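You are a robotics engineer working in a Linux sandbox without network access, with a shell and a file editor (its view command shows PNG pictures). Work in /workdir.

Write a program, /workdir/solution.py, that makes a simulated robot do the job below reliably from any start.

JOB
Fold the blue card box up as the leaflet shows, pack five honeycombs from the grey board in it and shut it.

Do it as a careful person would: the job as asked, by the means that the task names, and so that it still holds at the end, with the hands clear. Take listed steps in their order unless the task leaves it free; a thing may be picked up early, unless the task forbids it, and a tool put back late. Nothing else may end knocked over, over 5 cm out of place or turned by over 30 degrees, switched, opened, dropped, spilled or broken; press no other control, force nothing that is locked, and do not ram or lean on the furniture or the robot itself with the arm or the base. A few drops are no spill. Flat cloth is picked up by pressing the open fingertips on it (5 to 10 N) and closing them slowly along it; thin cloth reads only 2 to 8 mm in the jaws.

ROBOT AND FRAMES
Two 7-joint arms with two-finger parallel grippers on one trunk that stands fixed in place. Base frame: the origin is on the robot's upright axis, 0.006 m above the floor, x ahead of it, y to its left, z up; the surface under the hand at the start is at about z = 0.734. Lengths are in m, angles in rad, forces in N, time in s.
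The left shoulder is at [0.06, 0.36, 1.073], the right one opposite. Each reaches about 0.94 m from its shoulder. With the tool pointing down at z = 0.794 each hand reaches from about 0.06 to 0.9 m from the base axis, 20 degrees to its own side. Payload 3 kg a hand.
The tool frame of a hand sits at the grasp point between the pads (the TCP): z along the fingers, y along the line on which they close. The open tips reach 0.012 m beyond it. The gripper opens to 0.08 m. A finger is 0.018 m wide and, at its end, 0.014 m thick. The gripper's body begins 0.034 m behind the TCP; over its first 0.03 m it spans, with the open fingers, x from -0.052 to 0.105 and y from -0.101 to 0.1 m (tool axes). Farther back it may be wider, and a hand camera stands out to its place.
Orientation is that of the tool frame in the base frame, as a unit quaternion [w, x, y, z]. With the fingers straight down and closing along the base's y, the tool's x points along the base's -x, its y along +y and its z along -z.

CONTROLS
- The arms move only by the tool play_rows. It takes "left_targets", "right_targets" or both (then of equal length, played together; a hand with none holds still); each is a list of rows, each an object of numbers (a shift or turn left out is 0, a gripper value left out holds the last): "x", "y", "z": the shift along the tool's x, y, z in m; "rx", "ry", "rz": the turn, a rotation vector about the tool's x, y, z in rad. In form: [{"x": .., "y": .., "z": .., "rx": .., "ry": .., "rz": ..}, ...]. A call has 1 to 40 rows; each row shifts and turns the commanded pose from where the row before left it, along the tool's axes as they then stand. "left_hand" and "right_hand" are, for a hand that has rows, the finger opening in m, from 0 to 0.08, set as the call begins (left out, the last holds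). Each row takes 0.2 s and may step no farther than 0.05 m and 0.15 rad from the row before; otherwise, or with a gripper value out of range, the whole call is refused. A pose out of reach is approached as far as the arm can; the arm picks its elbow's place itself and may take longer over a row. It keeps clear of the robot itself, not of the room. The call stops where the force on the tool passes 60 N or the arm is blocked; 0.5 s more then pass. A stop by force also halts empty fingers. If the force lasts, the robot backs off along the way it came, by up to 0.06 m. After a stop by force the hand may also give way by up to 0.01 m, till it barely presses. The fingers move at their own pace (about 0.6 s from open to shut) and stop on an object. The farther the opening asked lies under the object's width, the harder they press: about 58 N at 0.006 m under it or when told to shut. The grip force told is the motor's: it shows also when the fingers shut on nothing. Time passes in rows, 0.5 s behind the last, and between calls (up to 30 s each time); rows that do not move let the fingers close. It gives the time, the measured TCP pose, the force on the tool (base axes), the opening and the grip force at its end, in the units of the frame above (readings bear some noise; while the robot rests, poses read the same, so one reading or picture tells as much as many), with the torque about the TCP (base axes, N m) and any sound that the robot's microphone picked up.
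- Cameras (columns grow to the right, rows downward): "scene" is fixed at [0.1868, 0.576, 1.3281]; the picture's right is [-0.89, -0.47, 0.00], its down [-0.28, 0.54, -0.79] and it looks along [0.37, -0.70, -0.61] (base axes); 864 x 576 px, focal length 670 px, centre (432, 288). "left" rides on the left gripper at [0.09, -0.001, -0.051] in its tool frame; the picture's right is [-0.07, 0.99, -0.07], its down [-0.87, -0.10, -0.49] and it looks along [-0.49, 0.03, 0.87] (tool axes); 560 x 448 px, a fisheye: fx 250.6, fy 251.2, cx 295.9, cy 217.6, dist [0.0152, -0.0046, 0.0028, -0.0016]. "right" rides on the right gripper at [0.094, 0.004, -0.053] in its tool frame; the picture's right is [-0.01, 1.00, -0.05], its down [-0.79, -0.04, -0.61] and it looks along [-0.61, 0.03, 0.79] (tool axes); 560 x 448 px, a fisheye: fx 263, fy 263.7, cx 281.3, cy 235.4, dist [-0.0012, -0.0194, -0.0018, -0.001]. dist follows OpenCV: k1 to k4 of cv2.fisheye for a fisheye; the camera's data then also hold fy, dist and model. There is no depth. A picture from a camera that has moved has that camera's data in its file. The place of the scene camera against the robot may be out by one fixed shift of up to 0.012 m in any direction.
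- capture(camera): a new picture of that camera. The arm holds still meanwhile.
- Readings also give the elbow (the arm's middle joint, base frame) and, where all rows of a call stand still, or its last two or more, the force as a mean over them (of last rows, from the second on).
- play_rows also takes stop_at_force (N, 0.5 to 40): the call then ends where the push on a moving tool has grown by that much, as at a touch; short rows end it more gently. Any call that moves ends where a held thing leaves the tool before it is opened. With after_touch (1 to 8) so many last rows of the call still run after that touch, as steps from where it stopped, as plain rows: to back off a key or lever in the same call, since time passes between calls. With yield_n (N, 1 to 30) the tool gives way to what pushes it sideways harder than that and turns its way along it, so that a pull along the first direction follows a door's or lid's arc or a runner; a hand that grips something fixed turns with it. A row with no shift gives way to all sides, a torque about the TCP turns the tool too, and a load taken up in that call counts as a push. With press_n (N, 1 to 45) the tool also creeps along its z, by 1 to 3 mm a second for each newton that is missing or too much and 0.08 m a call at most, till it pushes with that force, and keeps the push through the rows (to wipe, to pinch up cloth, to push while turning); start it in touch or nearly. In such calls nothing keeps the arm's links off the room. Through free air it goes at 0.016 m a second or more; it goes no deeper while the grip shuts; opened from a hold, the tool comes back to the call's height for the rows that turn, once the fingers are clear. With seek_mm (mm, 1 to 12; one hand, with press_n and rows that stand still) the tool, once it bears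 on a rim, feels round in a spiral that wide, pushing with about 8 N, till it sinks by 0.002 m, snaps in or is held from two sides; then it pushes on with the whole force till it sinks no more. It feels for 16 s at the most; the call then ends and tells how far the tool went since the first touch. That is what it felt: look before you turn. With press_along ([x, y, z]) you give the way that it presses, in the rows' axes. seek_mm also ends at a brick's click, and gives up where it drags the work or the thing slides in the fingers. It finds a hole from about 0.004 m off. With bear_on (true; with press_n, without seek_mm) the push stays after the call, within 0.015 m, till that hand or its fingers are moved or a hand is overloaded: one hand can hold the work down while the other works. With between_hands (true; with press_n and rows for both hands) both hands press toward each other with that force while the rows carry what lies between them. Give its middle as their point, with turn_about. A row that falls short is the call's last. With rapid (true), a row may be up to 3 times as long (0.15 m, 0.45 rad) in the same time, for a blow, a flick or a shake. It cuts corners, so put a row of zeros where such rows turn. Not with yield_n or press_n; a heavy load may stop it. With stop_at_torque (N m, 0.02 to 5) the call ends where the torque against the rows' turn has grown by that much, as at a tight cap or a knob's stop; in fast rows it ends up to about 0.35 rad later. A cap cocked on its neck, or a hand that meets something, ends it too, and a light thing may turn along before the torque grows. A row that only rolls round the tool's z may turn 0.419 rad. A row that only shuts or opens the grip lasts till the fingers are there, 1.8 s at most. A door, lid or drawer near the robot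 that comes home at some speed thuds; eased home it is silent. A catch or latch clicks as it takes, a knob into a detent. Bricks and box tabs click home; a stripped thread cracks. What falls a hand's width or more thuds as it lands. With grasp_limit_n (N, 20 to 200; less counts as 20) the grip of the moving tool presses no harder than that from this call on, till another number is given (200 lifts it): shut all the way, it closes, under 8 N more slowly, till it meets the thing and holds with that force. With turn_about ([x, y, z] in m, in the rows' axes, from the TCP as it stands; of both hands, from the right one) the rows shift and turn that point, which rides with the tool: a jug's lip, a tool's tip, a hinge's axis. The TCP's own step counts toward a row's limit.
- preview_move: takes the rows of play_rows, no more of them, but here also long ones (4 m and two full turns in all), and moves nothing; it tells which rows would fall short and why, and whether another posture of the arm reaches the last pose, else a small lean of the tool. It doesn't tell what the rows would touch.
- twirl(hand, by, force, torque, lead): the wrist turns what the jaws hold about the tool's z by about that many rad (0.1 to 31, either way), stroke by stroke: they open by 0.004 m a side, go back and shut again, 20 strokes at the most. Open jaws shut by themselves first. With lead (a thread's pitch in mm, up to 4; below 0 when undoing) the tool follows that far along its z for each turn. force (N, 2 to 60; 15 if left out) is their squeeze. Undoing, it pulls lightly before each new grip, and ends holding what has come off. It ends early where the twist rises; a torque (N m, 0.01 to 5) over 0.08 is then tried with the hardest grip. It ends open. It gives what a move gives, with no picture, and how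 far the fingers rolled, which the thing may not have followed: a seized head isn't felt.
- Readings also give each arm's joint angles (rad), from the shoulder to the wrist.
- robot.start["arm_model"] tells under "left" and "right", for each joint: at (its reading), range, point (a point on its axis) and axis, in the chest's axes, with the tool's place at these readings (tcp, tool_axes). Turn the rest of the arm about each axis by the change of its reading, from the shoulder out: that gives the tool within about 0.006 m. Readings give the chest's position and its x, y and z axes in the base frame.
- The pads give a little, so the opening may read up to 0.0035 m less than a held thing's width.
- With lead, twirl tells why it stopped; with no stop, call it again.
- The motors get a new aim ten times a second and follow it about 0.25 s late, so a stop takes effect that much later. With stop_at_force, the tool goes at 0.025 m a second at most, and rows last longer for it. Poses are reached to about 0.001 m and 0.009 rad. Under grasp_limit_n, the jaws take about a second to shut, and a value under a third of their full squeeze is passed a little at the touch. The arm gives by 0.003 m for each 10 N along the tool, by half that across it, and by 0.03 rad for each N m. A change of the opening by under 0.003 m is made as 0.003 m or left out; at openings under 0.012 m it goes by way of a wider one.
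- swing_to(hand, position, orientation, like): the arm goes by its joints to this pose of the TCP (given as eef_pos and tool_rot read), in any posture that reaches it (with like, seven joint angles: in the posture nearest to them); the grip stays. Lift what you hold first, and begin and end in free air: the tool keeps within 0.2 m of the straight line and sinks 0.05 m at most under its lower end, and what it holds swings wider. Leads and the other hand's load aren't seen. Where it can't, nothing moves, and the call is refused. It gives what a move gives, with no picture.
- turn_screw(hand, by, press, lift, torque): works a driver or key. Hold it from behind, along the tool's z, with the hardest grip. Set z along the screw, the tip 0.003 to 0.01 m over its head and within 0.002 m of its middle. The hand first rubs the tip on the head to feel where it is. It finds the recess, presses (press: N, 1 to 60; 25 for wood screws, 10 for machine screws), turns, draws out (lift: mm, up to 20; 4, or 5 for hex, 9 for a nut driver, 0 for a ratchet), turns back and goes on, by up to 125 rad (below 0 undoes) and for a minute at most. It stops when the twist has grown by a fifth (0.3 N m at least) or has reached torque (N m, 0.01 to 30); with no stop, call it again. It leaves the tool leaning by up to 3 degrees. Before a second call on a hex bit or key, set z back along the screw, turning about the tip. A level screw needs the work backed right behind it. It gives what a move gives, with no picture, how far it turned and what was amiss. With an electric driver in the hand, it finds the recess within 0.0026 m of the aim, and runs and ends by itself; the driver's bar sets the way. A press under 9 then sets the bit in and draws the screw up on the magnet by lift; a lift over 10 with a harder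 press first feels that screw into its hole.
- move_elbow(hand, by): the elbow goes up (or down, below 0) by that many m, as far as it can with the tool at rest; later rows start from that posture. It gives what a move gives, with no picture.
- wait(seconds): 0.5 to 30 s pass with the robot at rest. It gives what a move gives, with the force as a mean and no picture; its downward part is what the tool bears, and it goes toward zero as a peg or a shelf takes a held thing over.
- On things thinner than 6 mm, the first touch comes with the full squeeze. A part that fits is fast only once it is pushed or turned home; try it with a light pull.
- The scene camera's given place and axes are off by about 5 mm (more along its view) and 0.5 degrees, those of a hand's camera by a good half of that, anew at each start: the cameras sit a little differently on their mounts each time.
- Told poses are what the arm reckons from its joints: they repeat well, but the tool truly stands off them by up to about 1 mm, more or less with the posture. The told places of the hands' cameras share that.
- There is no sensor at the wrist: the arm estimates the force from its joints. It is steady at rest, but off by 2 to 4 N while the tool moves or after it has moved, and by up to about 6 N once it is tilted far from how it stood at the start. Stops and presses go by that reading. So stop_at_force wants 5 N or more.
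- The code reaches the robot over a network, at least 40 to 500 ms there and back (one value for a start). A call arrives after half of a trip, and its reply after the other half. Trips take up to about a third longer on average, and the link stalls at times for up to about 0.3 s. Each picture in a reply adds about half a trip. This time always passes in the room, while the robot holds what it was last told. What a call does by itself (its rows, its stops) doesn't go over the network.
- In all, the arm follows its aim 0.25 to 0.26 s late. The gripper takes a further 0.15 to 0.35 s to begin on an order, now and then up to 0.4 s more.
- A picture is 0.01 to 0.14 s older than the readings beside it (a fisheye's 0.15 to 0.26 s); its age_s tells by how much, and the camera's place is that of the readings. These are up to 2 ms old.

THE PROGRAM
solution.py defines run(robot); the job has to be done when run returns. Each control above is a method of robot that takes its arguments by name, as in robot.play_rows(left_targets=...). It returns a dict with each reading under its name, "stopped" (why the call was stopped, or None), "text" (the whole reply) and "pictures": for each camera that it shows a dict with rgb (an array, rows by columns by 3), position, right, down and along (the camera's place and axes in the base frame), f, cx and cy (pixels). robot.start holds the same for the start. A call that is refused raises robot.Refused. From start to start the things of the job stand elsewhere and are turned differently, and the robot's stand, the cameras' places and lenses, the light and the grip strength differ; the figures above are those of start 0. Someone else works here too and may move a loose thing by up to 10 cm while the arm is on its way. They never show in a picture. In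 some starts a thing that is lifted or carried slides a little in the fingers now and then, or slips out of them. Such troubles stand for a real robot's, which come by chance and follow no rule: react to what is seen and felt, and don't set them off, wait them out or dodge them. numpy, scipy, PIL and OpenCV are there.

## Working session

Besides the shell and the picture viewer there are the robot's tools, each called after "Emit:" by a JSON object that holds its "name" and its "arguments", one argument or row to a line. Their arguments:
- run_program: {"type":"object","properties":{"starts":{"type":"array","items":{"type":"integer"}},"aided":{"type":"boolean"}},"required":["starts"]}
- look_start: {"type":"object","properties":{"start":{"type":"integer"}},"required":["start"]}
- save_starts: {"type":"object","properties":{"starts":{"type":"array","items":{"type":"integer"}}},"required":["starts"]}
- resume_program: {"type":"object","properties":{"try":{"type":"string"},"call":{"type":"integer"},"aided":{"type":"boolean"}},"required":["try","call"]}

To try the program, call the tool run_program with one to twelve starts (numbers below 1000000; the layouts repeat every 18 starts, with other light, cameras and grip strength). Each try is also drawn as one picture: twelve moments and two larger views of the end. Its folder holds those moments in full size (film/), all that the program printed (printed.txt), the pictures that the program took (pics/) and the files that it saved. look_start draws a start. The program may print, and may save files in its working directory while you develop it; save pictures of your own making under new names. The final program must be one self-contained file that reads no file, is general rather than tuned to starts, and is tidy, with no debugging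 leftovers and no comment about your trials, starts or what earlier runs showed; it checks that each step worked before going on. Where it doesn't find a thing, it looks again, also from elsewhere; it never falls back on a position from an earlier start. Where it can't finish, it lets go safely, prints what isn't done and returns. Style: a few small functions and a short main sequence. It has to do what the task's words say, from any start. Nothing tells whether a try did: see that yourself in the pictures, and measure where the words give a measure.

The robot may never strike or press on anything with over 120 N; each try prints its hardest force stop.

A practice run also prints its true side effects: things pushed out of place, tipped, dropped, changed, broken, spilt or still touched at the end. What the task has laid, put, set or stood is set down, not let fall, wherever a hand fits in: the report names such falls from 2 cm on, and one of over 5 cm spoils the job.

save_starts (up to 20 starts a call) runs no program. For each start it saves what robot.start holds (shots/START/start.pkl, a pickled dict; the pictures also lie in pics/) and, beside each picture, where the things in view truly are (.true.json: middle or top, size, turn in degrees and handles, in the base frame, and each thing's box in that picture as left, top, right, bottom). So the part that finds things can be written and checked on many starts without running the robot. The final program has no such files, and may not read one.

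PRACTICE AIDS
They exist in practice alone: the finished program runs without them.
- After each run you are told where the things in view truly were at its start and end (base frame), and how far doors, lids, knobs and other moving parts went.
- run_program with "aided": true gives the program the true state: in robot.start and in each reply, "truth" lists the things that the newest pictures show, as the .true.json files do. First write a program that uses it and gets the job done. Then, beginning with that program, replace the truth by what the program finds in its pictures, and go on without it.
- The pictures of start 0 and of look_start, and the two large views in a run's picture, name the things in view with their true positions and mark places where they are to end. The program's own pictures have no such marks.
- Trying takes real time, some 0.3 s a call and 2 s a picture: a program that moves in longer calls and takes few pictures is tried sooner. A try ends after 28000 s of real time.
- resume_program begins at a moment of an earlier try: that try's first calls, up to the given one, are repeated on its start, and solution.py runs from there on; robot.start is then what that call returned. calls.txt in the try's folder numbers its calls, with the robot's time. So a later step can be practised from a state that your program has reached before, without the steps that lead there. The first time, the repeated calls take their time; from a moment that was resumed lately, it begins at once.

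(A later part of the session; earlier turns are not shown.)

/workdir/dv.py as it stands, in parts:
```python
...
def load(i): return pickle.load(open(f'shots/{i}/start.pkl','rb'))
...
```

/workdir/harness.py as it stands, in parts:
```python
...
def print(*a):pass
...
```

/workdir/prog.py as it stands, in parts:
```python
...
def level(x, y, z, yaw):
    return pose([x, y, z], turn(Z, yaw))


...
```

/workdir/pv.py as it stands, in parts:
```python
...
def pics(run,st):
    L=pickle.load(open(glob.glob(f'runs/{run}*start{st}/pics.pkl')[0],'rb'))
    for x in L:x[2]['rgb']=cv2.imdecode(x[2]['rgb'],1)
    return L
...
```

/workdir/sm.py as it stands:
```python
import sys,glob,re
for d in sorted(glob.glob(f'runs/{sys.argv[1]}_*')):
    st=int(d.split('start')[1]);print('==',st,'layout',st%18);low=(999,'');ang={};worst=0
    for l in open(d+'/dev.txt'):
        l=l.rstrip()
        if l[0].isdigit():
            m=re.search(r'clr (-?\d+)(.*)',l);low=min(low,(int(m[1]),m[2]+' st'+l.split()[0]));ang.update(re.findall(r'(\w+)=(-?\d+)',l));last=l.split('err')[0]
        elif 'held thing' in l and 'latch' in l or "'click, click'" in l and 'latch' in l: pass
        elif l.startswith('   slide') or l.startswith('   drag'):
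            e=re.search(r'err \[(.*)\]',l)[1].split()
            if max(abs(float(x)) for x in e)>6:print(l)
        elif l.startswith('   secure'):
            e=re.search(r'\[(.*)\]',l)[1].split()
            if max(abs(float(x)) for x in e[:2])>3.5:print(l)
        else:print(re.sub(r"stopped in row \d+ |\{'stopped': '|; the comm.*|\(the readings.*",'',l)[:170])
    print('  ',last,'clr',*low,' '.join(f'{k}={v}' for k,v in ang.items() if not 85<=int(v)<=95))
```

Emit:
{"name": "run_program", "arguments": {
  "starts": [3,6,11,12,15,16,17],
  "aided": true
}}

```text
start 3: the program ran to its end; ended at 1068 s after 500 calls; force stops 0; side effects: none; picture: runs/064_start3/film.png
truly, at the start (base frame, m): blue card box middle [0.395, 0.293, 0.738], turned 9.0 degrees; honeycomb middle [0.647, -0.04, 0.765], turned -89.0 degrees; blue card box inside top [0.395, 0.294, 0.74], turned 9.0 degrees; honeycomb middle [0.628, 0.027, 0.765], turned -176.0 degrees; honeycomb middle [0.478, 0.017, 0.765], turned -140.0 degrees; honeycomb middle [0.5, -0.035, 0.765], turned -83.0 degrees; honeycomb middle [0.567, -0.013, 0.765], turned 64.0 degrees; blue card box right side middle [0.498, 0.31, 0.738], turned to 0.0 degrees (shut 90.0, open 0.0); blue card box right back ear middle [0.481, 0.407, 0.738], turned to 0.0 degrees (shut 90.0, open 0.0); blue card box right front ear middle [0.514, 0.209, 0.738], turned to -0.0 degrees (shut 90.0, open 0.0); blue card box right lid wing middle [0.456, 0.501, 0.738], turned to 0.0 degrees (shut 90.0, open 0.0); blue card box back wall middle [0.379, 0.391, 0.738], turned to -0.0 degrees (shut 90.0, open 0.0); box leaflet middle [0.893, 0.417, 0.869], turned -86.0 degrees; blue card box front wall middle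 [0.411, 0.195, 0.738], turned to -0.0 degrees (shut 90.0, open 0.0); blue card box wall top middle [0.415, 0.169, 0.738], turned to -0.0 degrees (shut 90.0, open 0.0); blue card box inner wall middle [0.419, 0.144, 0.738], turned to 0.0 degrees (shut 90.0, open 0.0)
truly, at the end (base frame, m): blue card box wall top middle [0.401, 0.13, 0.783], turned to 88.7 degrees (shut 90.0, open 0.0); grey board middle [0.564, 0.004, 0.747], turned 94.0 degrees; blue card box front wall middle [0.399, 0.127, 0.761], turned to 89.3 degrees (shut 90.0, open 0.0); blue card box lid flap middle [0.404, 0.137, 0.765], turned to 86.6 degrees (shut 90.0, open 0.0); blue card box inner wall middle [0.402, 0.133, 0.761], turned to 90.4 degrees (shut 90.0, open 0.0); blue card box right lid wing middle [0.501, 0.17, 0.766], turned to 94.0 degrees (shut 90.0, open 0.0); blue card box right side middle [0.505, 0.164, 0.761], turned to 89.9 degrees (shut 90.0, open 0.0); blue card box back wall middle [0.462, 0.268, 0.761], turned to 87.2 degrees (shut 90.0, open 0.0); blue card box lid middle [0.433, 0.203, 0.783], turned to 92.9 degrees (shut 90.0, open 0.0); blue card box left lid wing middle [0.363, 0.231, 0.766], turned to 94.6 degrees (shut 90.0, open 0.0); blue card box left side middle [0.356, 0.23, 0.761], turned to 89.9 degrees (shut 90.0, open 0.0); box leaflet middle [0.893, 0.417, 0.869], turned -86.0 degrees
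truly, parts that move: blue card box right side turns from 90 (shut) to 0 (open) degrees: 0 at the start, 0 to 144.8 on the way, 89.9 at the end; blue card box right back ear turns from 90 (shut) to 0 (open) degrees: 0 at the start, -24.3 to 152.9 on the way, 89.4 at the end; blue card box right front ear turns from 90 (shut) to 0 (open) degrees: -0 at the start, -24.3 to 133.1 on the way, 89.6 at the end; blue card box right lid wing turns from 90 (shut) to 0 (open) degrees: 0 at the start, 0 to 158.9 on the way, 94 at the end; blue card box back wall turns from 90 (shut) to 0 (open) degrees: -0 at the start, -0.3 to 90.5 on the way, 87.2 at the end; blue card box front wall turns from 90 (shut) to 0 (open) degrees: -0 at the start, -0 to 95.2 on the way, 89.3 at the end; blue card box wall top turns from 90 (shut) to 0 (open) degrees: -0 at the start, -0 to 99.4 on the way, 88.7 at the end; blue card box inner wall turns from 90 (shut) to 0 (open) degrees: 0 at the start, 0 to 108.9 on the way, 90.4 at the end

start 6: the program ran to its end; ended at 1075 s after 504 calls; force stops 0; side effects: none; picture: runs/064_start6/film.png
truly, at the start (base frame, m): blue card box middle [0.462, 0.156, 0.736], turned 47.0 degrees; honeycomb middle [0.429, -0.228, 0.763], turned 73.0 degrees; blue card box inside top [0.461, 0.157, 0.737], turned 47.0 degrees; honeycomb middle [0.456, -0.114, 0.763], turned -36.0 degrees; honeycomb middle [0.453, -0.171, 0.763], turned -73.0 degrees; honeycomb middle [0.507, -0.223, 0.763], turned 71.0 degrees; honeycomb middle [0.381, -0.114, 0.763], turned 97.0 degrees; blue card box right front ear middle [0.608, 0.162, 0.736], turned to -0.0 degrees (shut 90.0, open 0.0); grey board middle [0.444, -0.165, 0.744], turned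 9.0 degrees; blue card box right side middle [0.534, 0.232, 0.736], turned to 0.0 degrees (shut 90.0, open 0.0); blue card box wall top middle [0.553, 0.07, 0.736], turned to -0.0 degrees (shut 90.0, open 0.0); blue card box front wall middle [0.534, 0.088, 0.736], turned to -0.0 degrees (shut 90.0, open 0.0); blue card box inner wall middle [0.572, 0.052, 0.736], turned to 0.0 degrees (shut 90.0, open 0.0); box leaflet middle [0.901, 0.066, 0.867], turned -81.0 degrees; blue card box right back ear middle [0.462, 0.299, 0.736], turned to 0.0 degrees (shut 90.0, open 0.0); blue card box left front ear middle [0.465, 0.01, 0.736], turned to -0.0 degrees (shut 90.0, open 0.0)
truly, at the end (base frame, m): blue card box wall top middle [0.523, 0.02, 0.781], turned to 84.2 degrees (shut 90.0, open 0.0); blue card box front wall middle [0.522, 0.016, 0.758], turned to 89.4 degrees (shut 90.0, open 0.0); blue card box lid flap middle [0.524, 0.028, 0.762], turned to 86.7 degrees (shut 90.0, open 0.0); blue card box inner wall middle [0.523, 0.023, 0.759], turned to 94.9 degrees (shut 90.0, open 0.0); grey board middle [0.444, -0.165, 0.744], turned 9.0 degrees; blue card box lid middle [0.534, 0.1, 0.78], turned to 92.9 degrees (shut 90.0, open 0.0); blue card box back wall middle [0.543, 0.17, 0.758], turned to 87.2 degrees (shut 90.0, open 0.0); blue card box right side middle [0.614, 0.082, 0.758], turned to 89.4 degrees (shut 90.0, open 0.0); blue card box left lid wing middle [0.458, 0.107, 0.763], turned to 92.8 degrees (shut 90.0, open 0.0); blue card box left side middle [0.452, 0.103, 0.758], turned to 89.3 degrees (shut 90.0, open 0.0); box leaflet middle [0.919, 0.059, 0.867], turned -85.0 degrees
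truly, parts that move: blue card box right front ear turns from 90 (shut) to 0 (open) degrees: -0 at the start, -20.5 to 131.9 on the way, 89.6 at the end; blue card box right side turns from 90 (shut) to 0 (open) degrees: 0 at the start, 0 to 143.4 on the way, 89.4 at the end; blue card box wall top turns from 90 (shut) to 0 (open) degrees: -0 at the start, -0 to 99.1 on the way, 84.2 at the end; blue card box front wall turns from 90 (shut) to 0 (open) degrees: -0 at the start, -0 to 95.8 on the way, 89.4 at the end; blue card box inner wall turns from 90 (shut) to 0 (open) degrees: 0 at the start, 0 to 108.2 on the way, 94.9 at the end; blue card box right back ear turns from 90 (shut) to 0 (open) degrees: 0 at the start, -20.5 to 152.6 on the way, 89.3 at the end; blue card box left front ear turns from 90 (shut) to 0 (open) degrees: -0 at the start, -25.4 to 135.5 on the way, 89.6 at the end; blue card box right lid wing turns from 90 (shut) to 0 (open) degrees: 0 at the start, 0 to 158.6 on the way, 93.9 at the end

start 11: the program ran to its end; ended at 1265 s after 522 calls; force stops 1, the hardest at 60 N; side effects: none; picture: runs/064_start11/film.png
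truly, at the start (base frame, m): blue card box middle [0.438, 0.039, 0.744], turned -85.0 degrees; honeycomb middle [0.52, -0.158, 0.771], turned -161.0 degrees; blue card box inside top [0.44, 0.039, 0.746], turned -85.0 degrees; honeycomb middle [0.473, -0.211, 0.771], turned -80.0 degrees; honeycomb middle [0.615, -0.244, 0.771], turned -127.0 degrees; honeycomb middle [0.526, -0.228, 0.771], turned -164.0 degrees; honeycomb middle [0.57, -0.295, 0.771], turned 159.0 degrees; blue card box left back ear middle [0.528, 0.15, 0.744], turned to 0.0 degrees (shut 90.0, open 0.0); blue card box back wall middle [0.537, 0.047, 0.744], turned to -0.0 degrees (shut 90.0, open 0.0); blue card box left lid wing middle [0.626, 0.148, 0.744], turned to 0.0 degrees (shut 90.0, open 0.0); blue card box lid middle [0.631, 0.054, 0.744], turned to 0.0 degrees (shut 90.0, open 0.0); blue card box left side middle [0.43, 0.142, 0.744], turned to 0.0 degrees (shut 90.0, open 0.0); blue card box right back ear middle [0.545, -0.057, 0.744], turned to 0.0 degrees (shut 90.0, open 0.0); blue card box right lid wing middle [0.641, -0.039, 0.744], turned to 0.0 degrees (shut 90.0, open 0.0); blue card box lid flap middle [0.72, 0.061, 0.744], turned to 0.0 degrees (shut 90.0, open 0.0); blue card box right side middle [0.447, -0.065, 0.744], turned to 0.0 degrees (shut 90.0, open 0.0)
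truly, at the end (base frame, m): blue card box middle [0.525, 0.035, 0.744], turned -9.0 degrees; blue card box inside top [0.525, 0.037, 0.746], turned -9.0 degrees; blue card box wall top middle [0.513, -0.038, 0.79], turned to 85.7 degrees (shut 90.0, open 0.0); blue card box front wall middle [0.513, -0.041, 0.767], turned to 89.4 degrees (shut 90.0, open 0.0); blue card box inner wall middle [0.514, -0.034, 0.768], turned to 93.4 degrees (shut 90.0, open 0.0); blue card box lid flap middle [0.514, -0.03, 0.769], turned to 85.9 degrees (shut 90.0, open 0.0); grey board middle [0.546, -0.224, 0.752], turned -118.0 degrees; blue card box lid middle [0.526, 0.042, 0.788], turned to 93.7 degrees (shut 90.0, open 0.0); blue card box back wall middle [0.538, 0.111, 0.767], turned to 87.3 degrees (shut 90.0, open 0.0); blue card box right side middle [0.606, 0.021, 0.767], turned to 89.5 degrees (shut 90.0, open 0.0); blue card box left lid wing middle [0.451, 0.052, 0.771], turned to 94.1 degrees (shut 90.0, open 0.0); blue card box left side middle [0.445, 0.048, 0.767], turned to 89.9 degrees (shut 90.0, open 0.0); box leaflet middle [0.928, 0.178, 0.875], turned -90.0 degrees
truly, parts that move: blue card box left back ear turns from 90 (shut) to 0 (open) degrees: 0 at the start, -41.4 to 150.8 on the way, 89.4 at the end; blue card box back wall turns from 90 (shut) to 0 (open) degrees: -0 at the start, -0.1 to 90.6 on the way, 87.3 at the end; blue card box left lid wing turns from 90 (shut) to 0 (open) degrees: 0 at the start, 0 to 159.2 on the way, 94.1 at the end; blue card box lid turns from 90 (shut) to 0 (open) degrees: 0 at the start, -2.5 to 93.7 on the way, 93.7 at the end; blue card box left side turns from 90 (shut) to 0 (open) degrees: 0 at the start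, 0 to 149.7 on the way, 89.9 at the end; blue card box right back ear turns from 90 (shut) to 0 (open) degrees: 0 at the start, -27.9 to 151.4 on the way, 89.4 at the end; blue card box right lid wing turns from 90 (shut) to 0 (open) degrees: 0 at the start, 0 to 157.2 on the way, 93 at the end; blue card box lid flap turns from 90 (shut) to 0 (open) degrees: 0 at the start, 0 to 157.4 on the way, 85.9 at the end

start 12: the program ran to its end; ended at 1258 s after 512 calls; force stops 0; side effects: none; picture: runs/064_start12/film.png
truly, at the start (base frame, m): blue card box middle [0.539, 0.004, 0.749], turned -115.0 degrees; honeycomb middle [0.541, -0.218, 0.775], turned -80.0 degrees; blue card box inside top [0.54, 0.003, 0.75], turned -115.0 degrees; honeycomb middle [0.614, -0.287, 0.775], turned -58.0 degrees; honeycomb middle [0.494, -0.35, 0.775], turned -166.0 degrees; honeycomb middle [0.505, -0.298, 0.775], turned -133.0 degrees; honeycomb middle [0.459, -0.284, 0.775], turned 2.0 degrees; blue card box back wall middle [0.629, -0.039, 0.749], turned to -0.0 degrees (shut 90.0, open 0.0); blue card box left back ear middle [0.673, 0.055, 0.749], turned to 0.0 degrees (shut 90.0, open 0.0); blue card box lid middle [0.713, -0.079, 0.749], turned to 0.0 degrees (shut 90.0, open 0.0); blue card box right back ear middle [0.583, -0.133, 0.749], turned to 0.0 degrees (shut 90.0, open 0.0); blue card box left side middle [0.584, 0.098, 0.749], turned to 0.0 degrees (shut 90.0, open 0.0); blue card box left lid wing middle [0.756, 0.004, 0.749], turned to 0.0 degrees (shut 90.0, open 0.0); blue card box right side middle [0.494, -0.09, 0.749], turned to 0.0 degrees (shut 90.0, open 0.0); blue card box right lid wing middle [0.676, -0.166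, 0.749], turned to 0.0 degrees (shut 90.0, open 0.0); blue card box front wall middle [0.449, 0.046, 0.749], turned to -0.0 degrees (shut 90.0, open 0.0)
truly, at the end (base frame, m): blue card box middle [0.531, 0.074, 0.749], turned -9.0 degrees; blue card box wall top middle [0.519, 0.002, 0.794], turned to 83.7 degrees (shut 90.0, open 0.0); blue card box front wall middle [0.519, -0.002, 0.771], turned to 89.4 degrees (shut 90.0, open 0.0); blue card box lid flap middle [0.52, 0.01, 0.777], turned to 87.3 degrees (shut 90.0, open 0.0); blue card box inner wall middle [0.52, 0.005, 0.772], turned to 95.3 degrees (shut 90.0, open 0.0); blue card box lid middle [0.532, 0.081, 0.794], turned to 92.1 degrees (shut 90.0, open 0.0); blue card box back wall middle [0.543, 0.151, 0.771], turned to 87.1 degrees (shut 90.0, open 0.0); blue card box right side middle [0.611, 0.062, 0.771], turned to 89.3 degrees (shut 90.0, open 0.0); blue card box left side middle [0.45, 0.087, 0.771], turned to 89.1 degrees (shut 90.0, open 0.0); grey board middle [0.531, -0.29, 0.756], turned 125.0 degrees
truly, parts that move: blue card box back wall turns from 90 (shut) to 0 (open) degrees: -0 at the start, -0.1 to 90.5 on the way, 87.1 at the end; blue card box left back ear turns from 90 (shut) to 0 (open) degrees: 0 at the start, -27.9 to 147.2 on the way, 89.3 at the end; blue card box lid turns from 90 (shut) to 0 (open) degrees: 0 at the start, -2.8 to 92.4 on the way, 92.1 at the end; blue card box right back ear turns from 90 (shut) to 0 (open) degrees: 0 at the start, -23.6 to 152 on the way, 89.3 at the end; blue card box left side turns from 90 (shut) to 0 (open) degrees: 0 at the start, 0 to 146.1 on the way, 89.1 at the end; blue card box left lid wing turns from 90 (shut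) to 0 (open) degrees: 0 at the start, 0 to 157.9 on the way, 93.6 at the end; blue card box right side turns from 90 (shut) to 0 (open) degrees: 0 at the start, 0 to 144.5 on the way, 89.3 at the end; blue card box right lid wing turns from 90 (shut) to 0 (open) degrees: 0 at the start, 0 to 156.8 on the way, 93 at the end

start 15: the program ran to its end; ended at 1092 s after 502 calls; force stops 1, the hardest at 60 N; side effects: none; picture: runs/064_start15/film.png
truly, at the start (base frame, m): blue card box middle [0.441, 0.294, 0.742], turned -21.0 degrees; honeycomb middle [0.539, -0.089, 0.768], turned 153.0 degrees; blue card box inside top [0.441, 0.295, 0.743], turned -21.0 degrees; honeycomb middle [0.475, -0.083, 0.768], turned 99.0 degrees; honeycomb middle [0.459, 0.022, 0.768], turned 76.0 degrees; honeycomb middle [0.495, -0.143, 0.768], turned -42.0 degrees; honeycomb middle [0.379, -0.042, 0.768], turned 148.0 degrees; blue card box back wall middle [0.476, 0.386, 0.742], turned to -0.0 degrees (shut 90.0, open 0.0); blue card box right side middle [0.538, 0.256, 0.742], turned to 0.0 degrees (shut 90.0, open 0.0); blue card box left side middle [0.343, 0.331, 0.742], turned to 0.0 degrees (shut 90.0, open 0.0); blue card box front wall middle [0.405, 0.201, 0.742], turned to -0.0 degrees (shut 90.0, open 0.0); blue card box wall top middle [0.395, 0.177, 0.742], turned to -0.0 degrees (shut 90.0, open 0.0); blue card box right back ear middle [0.573, 0.348, 0.742], turned to 0.0 degrees (shut 90.0, open 0.0); blue card box left back ear middle [0.379, 0.423, 0.742], turned to 0.0 degrees (shut 90.0, open 0.0); blue card box right front ear middle [0.501, 0.161, 0.742], turned to -0.0 degrees (shut 90.0, open 0.0); blue card box left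 front ear middle [0.307, 0.236, 0.742], turned to -0.0 degrees (shut 90.0, open 0.0)
truly, at the end (base frame, m): blue card box wall top middle [0.476, 0.059, 0.787], turned to 89.5 degrees (shut 90.0, open 0.0); grey board middle [0.468, -0.07, 0.75], turned -140.0 degrees; blue card box front wall middle [0.475, 0.056, 0.764], turned to 89.3 degrees (shut 90.0, open 0.0); blue card box inner wall middle [0.478, 0.063, 0.764], turned to 89.6 degrees (shut 90.0, open 0.0); blue card box lid flap middle [0.48, 0.066, 0.766], turned to 87.4 degrees (shut 90.0, open 0.0); blue card box left back ear middle [0.484, 0.217, 0.764], turned to 89.4 degrees (shut 90.0, open 0.0); blue card box lid middle [0.508, 0.132, 0.785], turned to 92.5 degrees (shut 90.0, open 0.0); blue card box right side middle [0.581, 0.094, 0.764], turned to 89.4 degrees (shut 90.0, open 0.0); blue card box back wall middle [0.537, 0.197, 0.764], turned to 88.5 degrees (shut 90.0, open 0.0); blue card box left lid wing middle [0.437, 0.161, 0.768], turned to 92.2 degrees (shut 90.0, open 0.0); blue card box left side middle [0.431, 0.159, 0.764], turned to 89.2 degrees (shut 90.0, open 0.0); box leaflet middle [0.878, 0.339, 0.873], turned -80.0 degrees
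truly, parts that move: blue card box back wall turns from 90 (shut) to 0 (open) degrees: -0 at the start, -0.1 to 90.6 on the way, 88.5 at the end; blue card box right side turns from 90 (shut) to 0 (open) degrees: 0 at the start, 0 to 146.4 on the way, 89.4 at the end; blue card box left side turns from 90 (shut) to 0 (open) degrees: 0 at the start, 0 to 149.2 on the way, 89.2 at the end; blue card box front wall turns from 90 (shut) to 0 (open) degrees: -0 at the start, -0 to 95.5 on the way, 89.3 at the end; blue card box wall top turns from 90 (shut) to 0 (open) degrees: -0 at the start, -0 to 99.3 on the way, 89.5 at the end; blue card box right back ear turns from 90 (shut) to 0 (open) degrees: 0 at the start, -27.9 to 151 on the way, 89.4 at the end; blue card box left back ear turns from 90 (shut) to 0 (open) degrees: 0 at the start, -39.1 to 150.2 on the way, 89.4 at the end; blue card box right front ear turns from 90 (shut) to 0 (open) degrees: -0 at the start, -27.9 to 130.6 on the way, 89.6 at the end

start 16: the program ran to its end; ended at 1275 s after 604 calls; force stops 2, the hardest at 60 N; side effects: none; picture: runs/064_start16/film.png
truly, at the start (base frame, m): blue card box middle [0.519, 0.053, 0.732], turned -101.0 degrees; honeycomb middle [0.451, -0.26, 0.757], turned 159.0 degrees; blue card box inside top [0.52, 0.053, 0.734], turned -101.0 degrees; honeycomb middle [0.435, -0.097, 0.757], turned 86.0 degrees; honeycomb middle [0.46, -0.158, 0.757], turned 83.0 degrees; honeycomb middle [0.495, -0.109, 0.757], turned -100.0 degrees; honeycomb middle [0.411, -0.233, 0.757], turned -25.0 degrees; grey board middle [0.452, -0.181, 0.739], turned 170.0 degrees; blue card box left side middle [0.539, 0.155, 0.732], turned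 to 0.0 degrees (shut 90.0, open 0.0); blue card box left front ear middle [0.439, 0.175, 0.732], turned to -0.0 degrees (shut 90.0, open 0.0); blue card box front wall middle [0.421, 0.072, 0.732], turned to -0.0 degrees (shut 90.0, open 0.0); blue card box left back ear middle [0.635, 0.136, 0.732], turned to 0.0 degrees (shut 90.0, open 0.0); blue card box wall top middle [0.396, 0.077, 0.732], turned to -0.0 degrees (shut 90.0, open 0.0); blue card box back wall middle [0.616, 0.034, 0.732], turned to -0.0 degrees (shut 90.0, open 0.0); blue card box inner wall middle [0.371, 0.082, 0.732], turned to 0.0 degrees (shut 90.0, open 0.0); blue card box right side middle [0.499, -0.049, 0.732], turned to 0.0 degrees (shut 90.0, open 0.0)
truly, at the end (base frame, m): blue card box wall top middle [0.529, -0.006, 0.778], turned to 87.4 degrees (shut 90.0, open 0.0); blue card box lid flap middle [0.53, 0.002, 0.764], turned to 88.2 degrees (shut 90.0, open 0.0); blue card box front wall middle [0.528, -0.01, 0.755], turned to 89.3 degrees (shut 90.0, open 0.0); grey board middle [0.452, -0.181, 0.739], turned 170.0 degrees; blue card box lid middle [0.54, 0.074, 0.78], turned to 90.9 degrees (shut 90.0, open 0.0); blue card box back wall middle [0.549, 0.143, 0.755], turned to 87.0 degrees (shut 90.0, open 0.0); blue card box right side middle [0.62, 0.055, 0.755], turned to 89.5 degrees (shut 90.0, open 0.0); blue card box left side middle [0.458, 0.078, 0.755], turned to 89.0 degrees (shut 90.0, open 0.0)
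truly, parts that move: blue card box left side turns from 90 (shut) to 0 (open) degrees: 0 at the start, 0 to 147.5 on the way, 89 at the end; blue card box left front ear turns from 90 (shut) to 0 (open) degrees: -0 at the start, -31.7 to 134.5 on the way, 89.6 at the end; blue card box front wall turns from 90 (shut) to 0 (open) degrees: -0 at the start, -0 to 94.1 on the way, 89.3 at the end; blue card box left back ear turns from 90 (shut) to 0 (open) degrees: 0 at the start, -31.6 to 151.5 on the way, 89.3 at the end; blue card box wall top turns from 90 (shut) to 0 (open) degrees: -0 at the start, -0 to 99.1 on the way, 87.4 at the end; blue card box back wall turns from 90 (shut) to 0 (open) degrees: -0 at the start, -0.1 to 90.5 on the way, 87 at the end; blue card box inner wall turns from 90 (shut) to 0 (open) degrees: 0 at the start, 0 to 112 on the way, 91.7 at the end; blue card box right side turns from 90 (shut) to 0 (open) degrees: 0 at the start, 0 to 145.4 on the way, 89.5 at the end

start 17: the program ran to its end; ended at 1027 s after 475 calls; force stops 0; side effects: none; picture: runs/064_start17/film.png
truly, at the start (base frame, m): blue card box middle [0.546, 0.086, 0.743], turned -101.0 degrees; honeycomb middle [0.446, -0.258, 0.768], turned -116.0 degrees; blue card box inside top [0.547, 0.085, 0.744], turned -101.0 degrees; honeycomb middle [0.572, -0.174, 0.768], turned 22.0 degrees; honeycomb middle [0.502, -0.131, 0.768], turned 139.0 degrees; honeycomb middle [0.412, -0.213, 0.768], turned -94.0 degrees; honeycomb middle [0.495, -0.211, 0.768], turned -136.0 degrees; blue card box left back ear middle [0.662, 0.17, 0.743], turned to 0.0 degrees (shut 90.0, open 0.0); blue card box left side middle [0.565, 0.188, 0.743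], turned to 0.0 degrees (shut 90.0, open 0.0); blue card box back wall middle [0.643, 0.067, 0.743], turned to -0.0 degrees (shut 90.0, open 0.0); blue card box left lid wing middle [0.756, 0.142, 0.743], turned to 0.0 degrees (shut 90.0, open 0.0); blue card box left front ear middle [0.465, 0.207, 0.743], turned to -0.0 degrees (shut 90.0, open 0.0); blue card box lid middle [0.736, 0.05, 0.743], turned to 0.0 degrees (shut 90.0, open 0.0); blue card box front wall middle [0.448, 0.104, 0.743], turned to -0.0 degrees (shut 90.0, open 0.0); blue card box right back ear middle [0.623, -0.035, 0.743], turned to 0.0 degrees (shut 90.0, open 0.0); blue card box right side middle [0.526, -0.017, 0.743], turned to 0.0 degrees (shut 90.0, open 0.0)
truly, at the end (base frame, m): blue card box middle [0.537, 0.072, 0.743], turned -11.0 degrees; blue card box wall top middle [0.524, -0.001, 0.788], turned to 91.4 degrees (shut 90.0, open 0.0); blue card box front wall middle [0.523, -0.004, 0.765], turned to 89.4 degrees (shut 90.0, open 0.0); blue card box lid flap middle [0.525, 0.007, 0.768], turned to 86.8 degrees (shut 90.0, open 0.0); blue card box inner wall middle [0.524, 0.003, 0.765], turned to 87.7 degrees (shut 90.0, open 0.0); grey board middle [0.492, -0.193, 0.75], turned -54.0 degrees; blue card box back wall middle [0.552, 0.148, 0.765], turned to 87.7 degrees (shut 90.0, open 0.0); blue card box lid middle [0.539, 0.078, 0.787], turned to 92.8 degrees (shut 90.0, open 0.0); blue card box right side middle [0.618, 0.057, 0.765], turned to 89.6 degrees (shut 90.0, open 0.0); blue card box left side middle [0.457, 0.087, 0.765], turned to 90.0 degrees (shut 90.0, open 0.0)
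truly, parts that move: blue card box left back ear turns from 90 (shut) to 0 (open) degrees: 0 at the start, -47.7 to 155.5 on the way, 89.4 at the end; blue card box left side turns from 90 (shut) to 0 (open) degrees: 0 at the start, 0 to 151.4 on the way, 90 at the end; blue card box back wall turns from 90 (shut) to 0 (open) degrees: -0 at the start, -0.1 to 90.6 on the way, 87.7 at the end; blue card box left lid wing turns from 90 (shut) to 0 (open) degrees: 0 at the start, 0 to 160.1 on the way, 94.6 at the end; blue card box left front ear turns from 90 (shut) to 0 (open) degrees: -0 at the start, -47.8 to 134.1 on the way, 89.6 at the end; blue card box lid turns from 90 (shut) to 0 (open) degrees: 0 at the start, -2.3 to 92.8 on the way, 92.8 at the end; blue card box front wall turns from 90 (shut) to 0 (open) degrees: -0 at the start, -0 to 96.9 on the way, 89.4 at the end; blue card box right back ear turns from 90 (shut) to 0 (open) degrees: 0 at the start, -25.7 to 154 on the way, 89.4 at the end
```

```bash
cd /workdir && cp -r src src_064; python sm.py 064 | cut -c1-170; cat > t39.py <<'E'
import pv,sys,glob,numpy as np
for d in sorted(glob.glob(f'runs/{sys.argv[1]}_*')):
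    st=int(d.split('start')[1]);import pickle,prog as P
    L=pickle.load(open(d+'/pics.pkl','rb'));x=[x for x in L if len(x[7])==5][-1];t=x[6][''];F=np.linalg.inv(P.level(*np.array(t['centre'])*1000,t['yaw']))
    print(st,x[0],*[(F@np.r_[np.array(c['centre'])*1000,1])[:3].round().astype(int) for c in x[7]],[round(c['tilt']) for c in x[7]])
E
python t39.py 064
```

```text
== 11 layout 11
  ! 188 latch:730 (left hand): the force on the tool passed its limit at 60 N 
  X fold 198 (left hand): the force on the tool passed i ['fold_front:718', 'latch:730']
  ! 208 fold_front:703 {'heard': 'click, click'}
  MOVED? 334 [-1.9  2.9 11.4] -0.5
  MOVED? 345 [-2.2  0.7 13.4] 0.4
   secure 499 [-0.4 -4.4 -0.6] 0.5
   15 shut call 522 t 1263  clr 11  edge edge 184 st7 
== 12 layout 12
   gauge True 107 [73]
   gauge True 247 [47]
   gauge True 272 [6, 42]
   gauge False 332 [41]
   gauge False 344 [38]
   15 shut call 512 t 1257  clr 10  edge edge 198 st7 WT=84
== 15 layout 15
  ! 185 latch:727 (left hand): the force on the tool passed its limit at 60 N 
   gauge False 197 [33]
  X fold 197 (left hand): the force on the tool passed i ['fold_front:718', 'latch:727']
   secure 205 [-0.7 -3.7  0.9] -0.5
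   15 shut call 502 t 1091  clr 6  wrist l7 325 st11 
== 16 layout 16
   gauge True 93 [73]
  ! 130 relax:398 (right hand): the force on the tool passed its limit at 60 N 
  X secure 130 (right hand): the force on the tool passed  ['secure:592', 'release:412', 'relax:398']
  X fold 130 (right hand): the force on the tool passed  ['secure:592', 'release:412', 'relax:398']
  ! 188 latch:730 (left hand): the force on the tool passed its limit at 60 N 
   gauge False 198 [39]
  X fold 198 (left hand): the force on the tool passed i ['fold_front:718', 'latch:730']
  MOVED? 357 [-12.8  -1.5  -0.9] -3.7
  MOVED? 368 [-11.1   0.6  -0.9] -3.9
  MOVED? 379 [-9.8  4.7 -0.9] -3.8
  MOVED? 391 [-10.5   7.2  -0.9] -3.6
  MOVED? 402 [-10.3   6.4  -0.9] -3.6
  MOVED? 413 [-10.3   6.3  -0.9] -3.7
  MOVED? 424 [-10.6   6.   -0.9] -3.8
  MOVED? 435 [-10.5   5.9  -0.9] -3.9
   secure 446 [-10.7   6.8  -0.9] -3.9
  X pack 474 the fingers came down on something ['pack:848', 'move_comb:819']
   15 shut call 604 t 1274  clr -7  l7 wrist 590 st15 
== 17 layout 17
  ! 122 fold_back_ears:675 (left hand): the held thing left the tool
   secure 452 [-3.   4.   0.1] -1.0
   15 shut call 475 t 1027  clr 11  edge edge 184 st7 
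== 3 layout 3
   secure 307 [-0.2  3.6 13.5] 0.4
   15 shut call 500 t 1068  clr 6  edge bump 336 st13 
== 6 layout 6
   secure 294 [-1.6  4.3 13.9] -0.5
   secure 481 [-2.4 -3.6 -0.1] -1.1
   15 shut call 504 t 1075  clr 12  edge edge 209 st7 WT=84
11 517 [ 0 10 11] [-28  48  11] [32 46 11] [-29 -26  11] [ 30 -27  11] [0, 0, 0, 0, 0]
12 506 [ 0  8 10] [-28  46  10] [31 45 10] [-29 -26  10] [ 31 -29  10] [0, 0, 0, 0, 0]
15 497 [ 2  3 10] [-29  42  10] [27 42 10] [-26 -29  10] [ 30 -30  10] [0, 0, 0, 0, 0]
16 598 [-24  40  11] [ 7  5 11] [33 44 11] [-22 -30  11] [ 35 -25  11] [0, 0, 0, 0, 0]
17 469 [ 2  5 10] [-27  40  10] [32 42 10] [-28 -35  10] [ 32 -35  10] [0, 0, 0, 0, 0]
3 477 [ 3  7 11] [-28  41  11] [31 44 11] [-25 -29  11] [ 34 -26  11] [0, 0, 0, 0, 0]
6 499 [ 2  9 11] [-28  49  11] [30 48 11] [-27 -24  11] [ 31 -23  11] [0, 0, 0, 0, 0]
```

```bash
cd /workdir && wc -l src/*.py && cat mk.sh
```

```text
  130 src/a_geo.py
  160 src/b_see.py
  313 src/c_bot.py
  165 src/d_fold.py
  109 src/e_pack.py
   94 src/f_main.py
  971 total
#!/bin/bash
# ./mk.sh final | ./mk.sh FIRST LAST [RUN] [exp.py]  (dev harness)
cd /workdir; cat src/[a-f]_*.py > prog.py
if [ "$1" = final ]; then cp prog.py solution.py; else (cat prog.py; echo "FIRST,LAST,RUN=$1,$2,'$3'"; cat harness.py $4) > solution.py; fi
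python -c "import solution"
```

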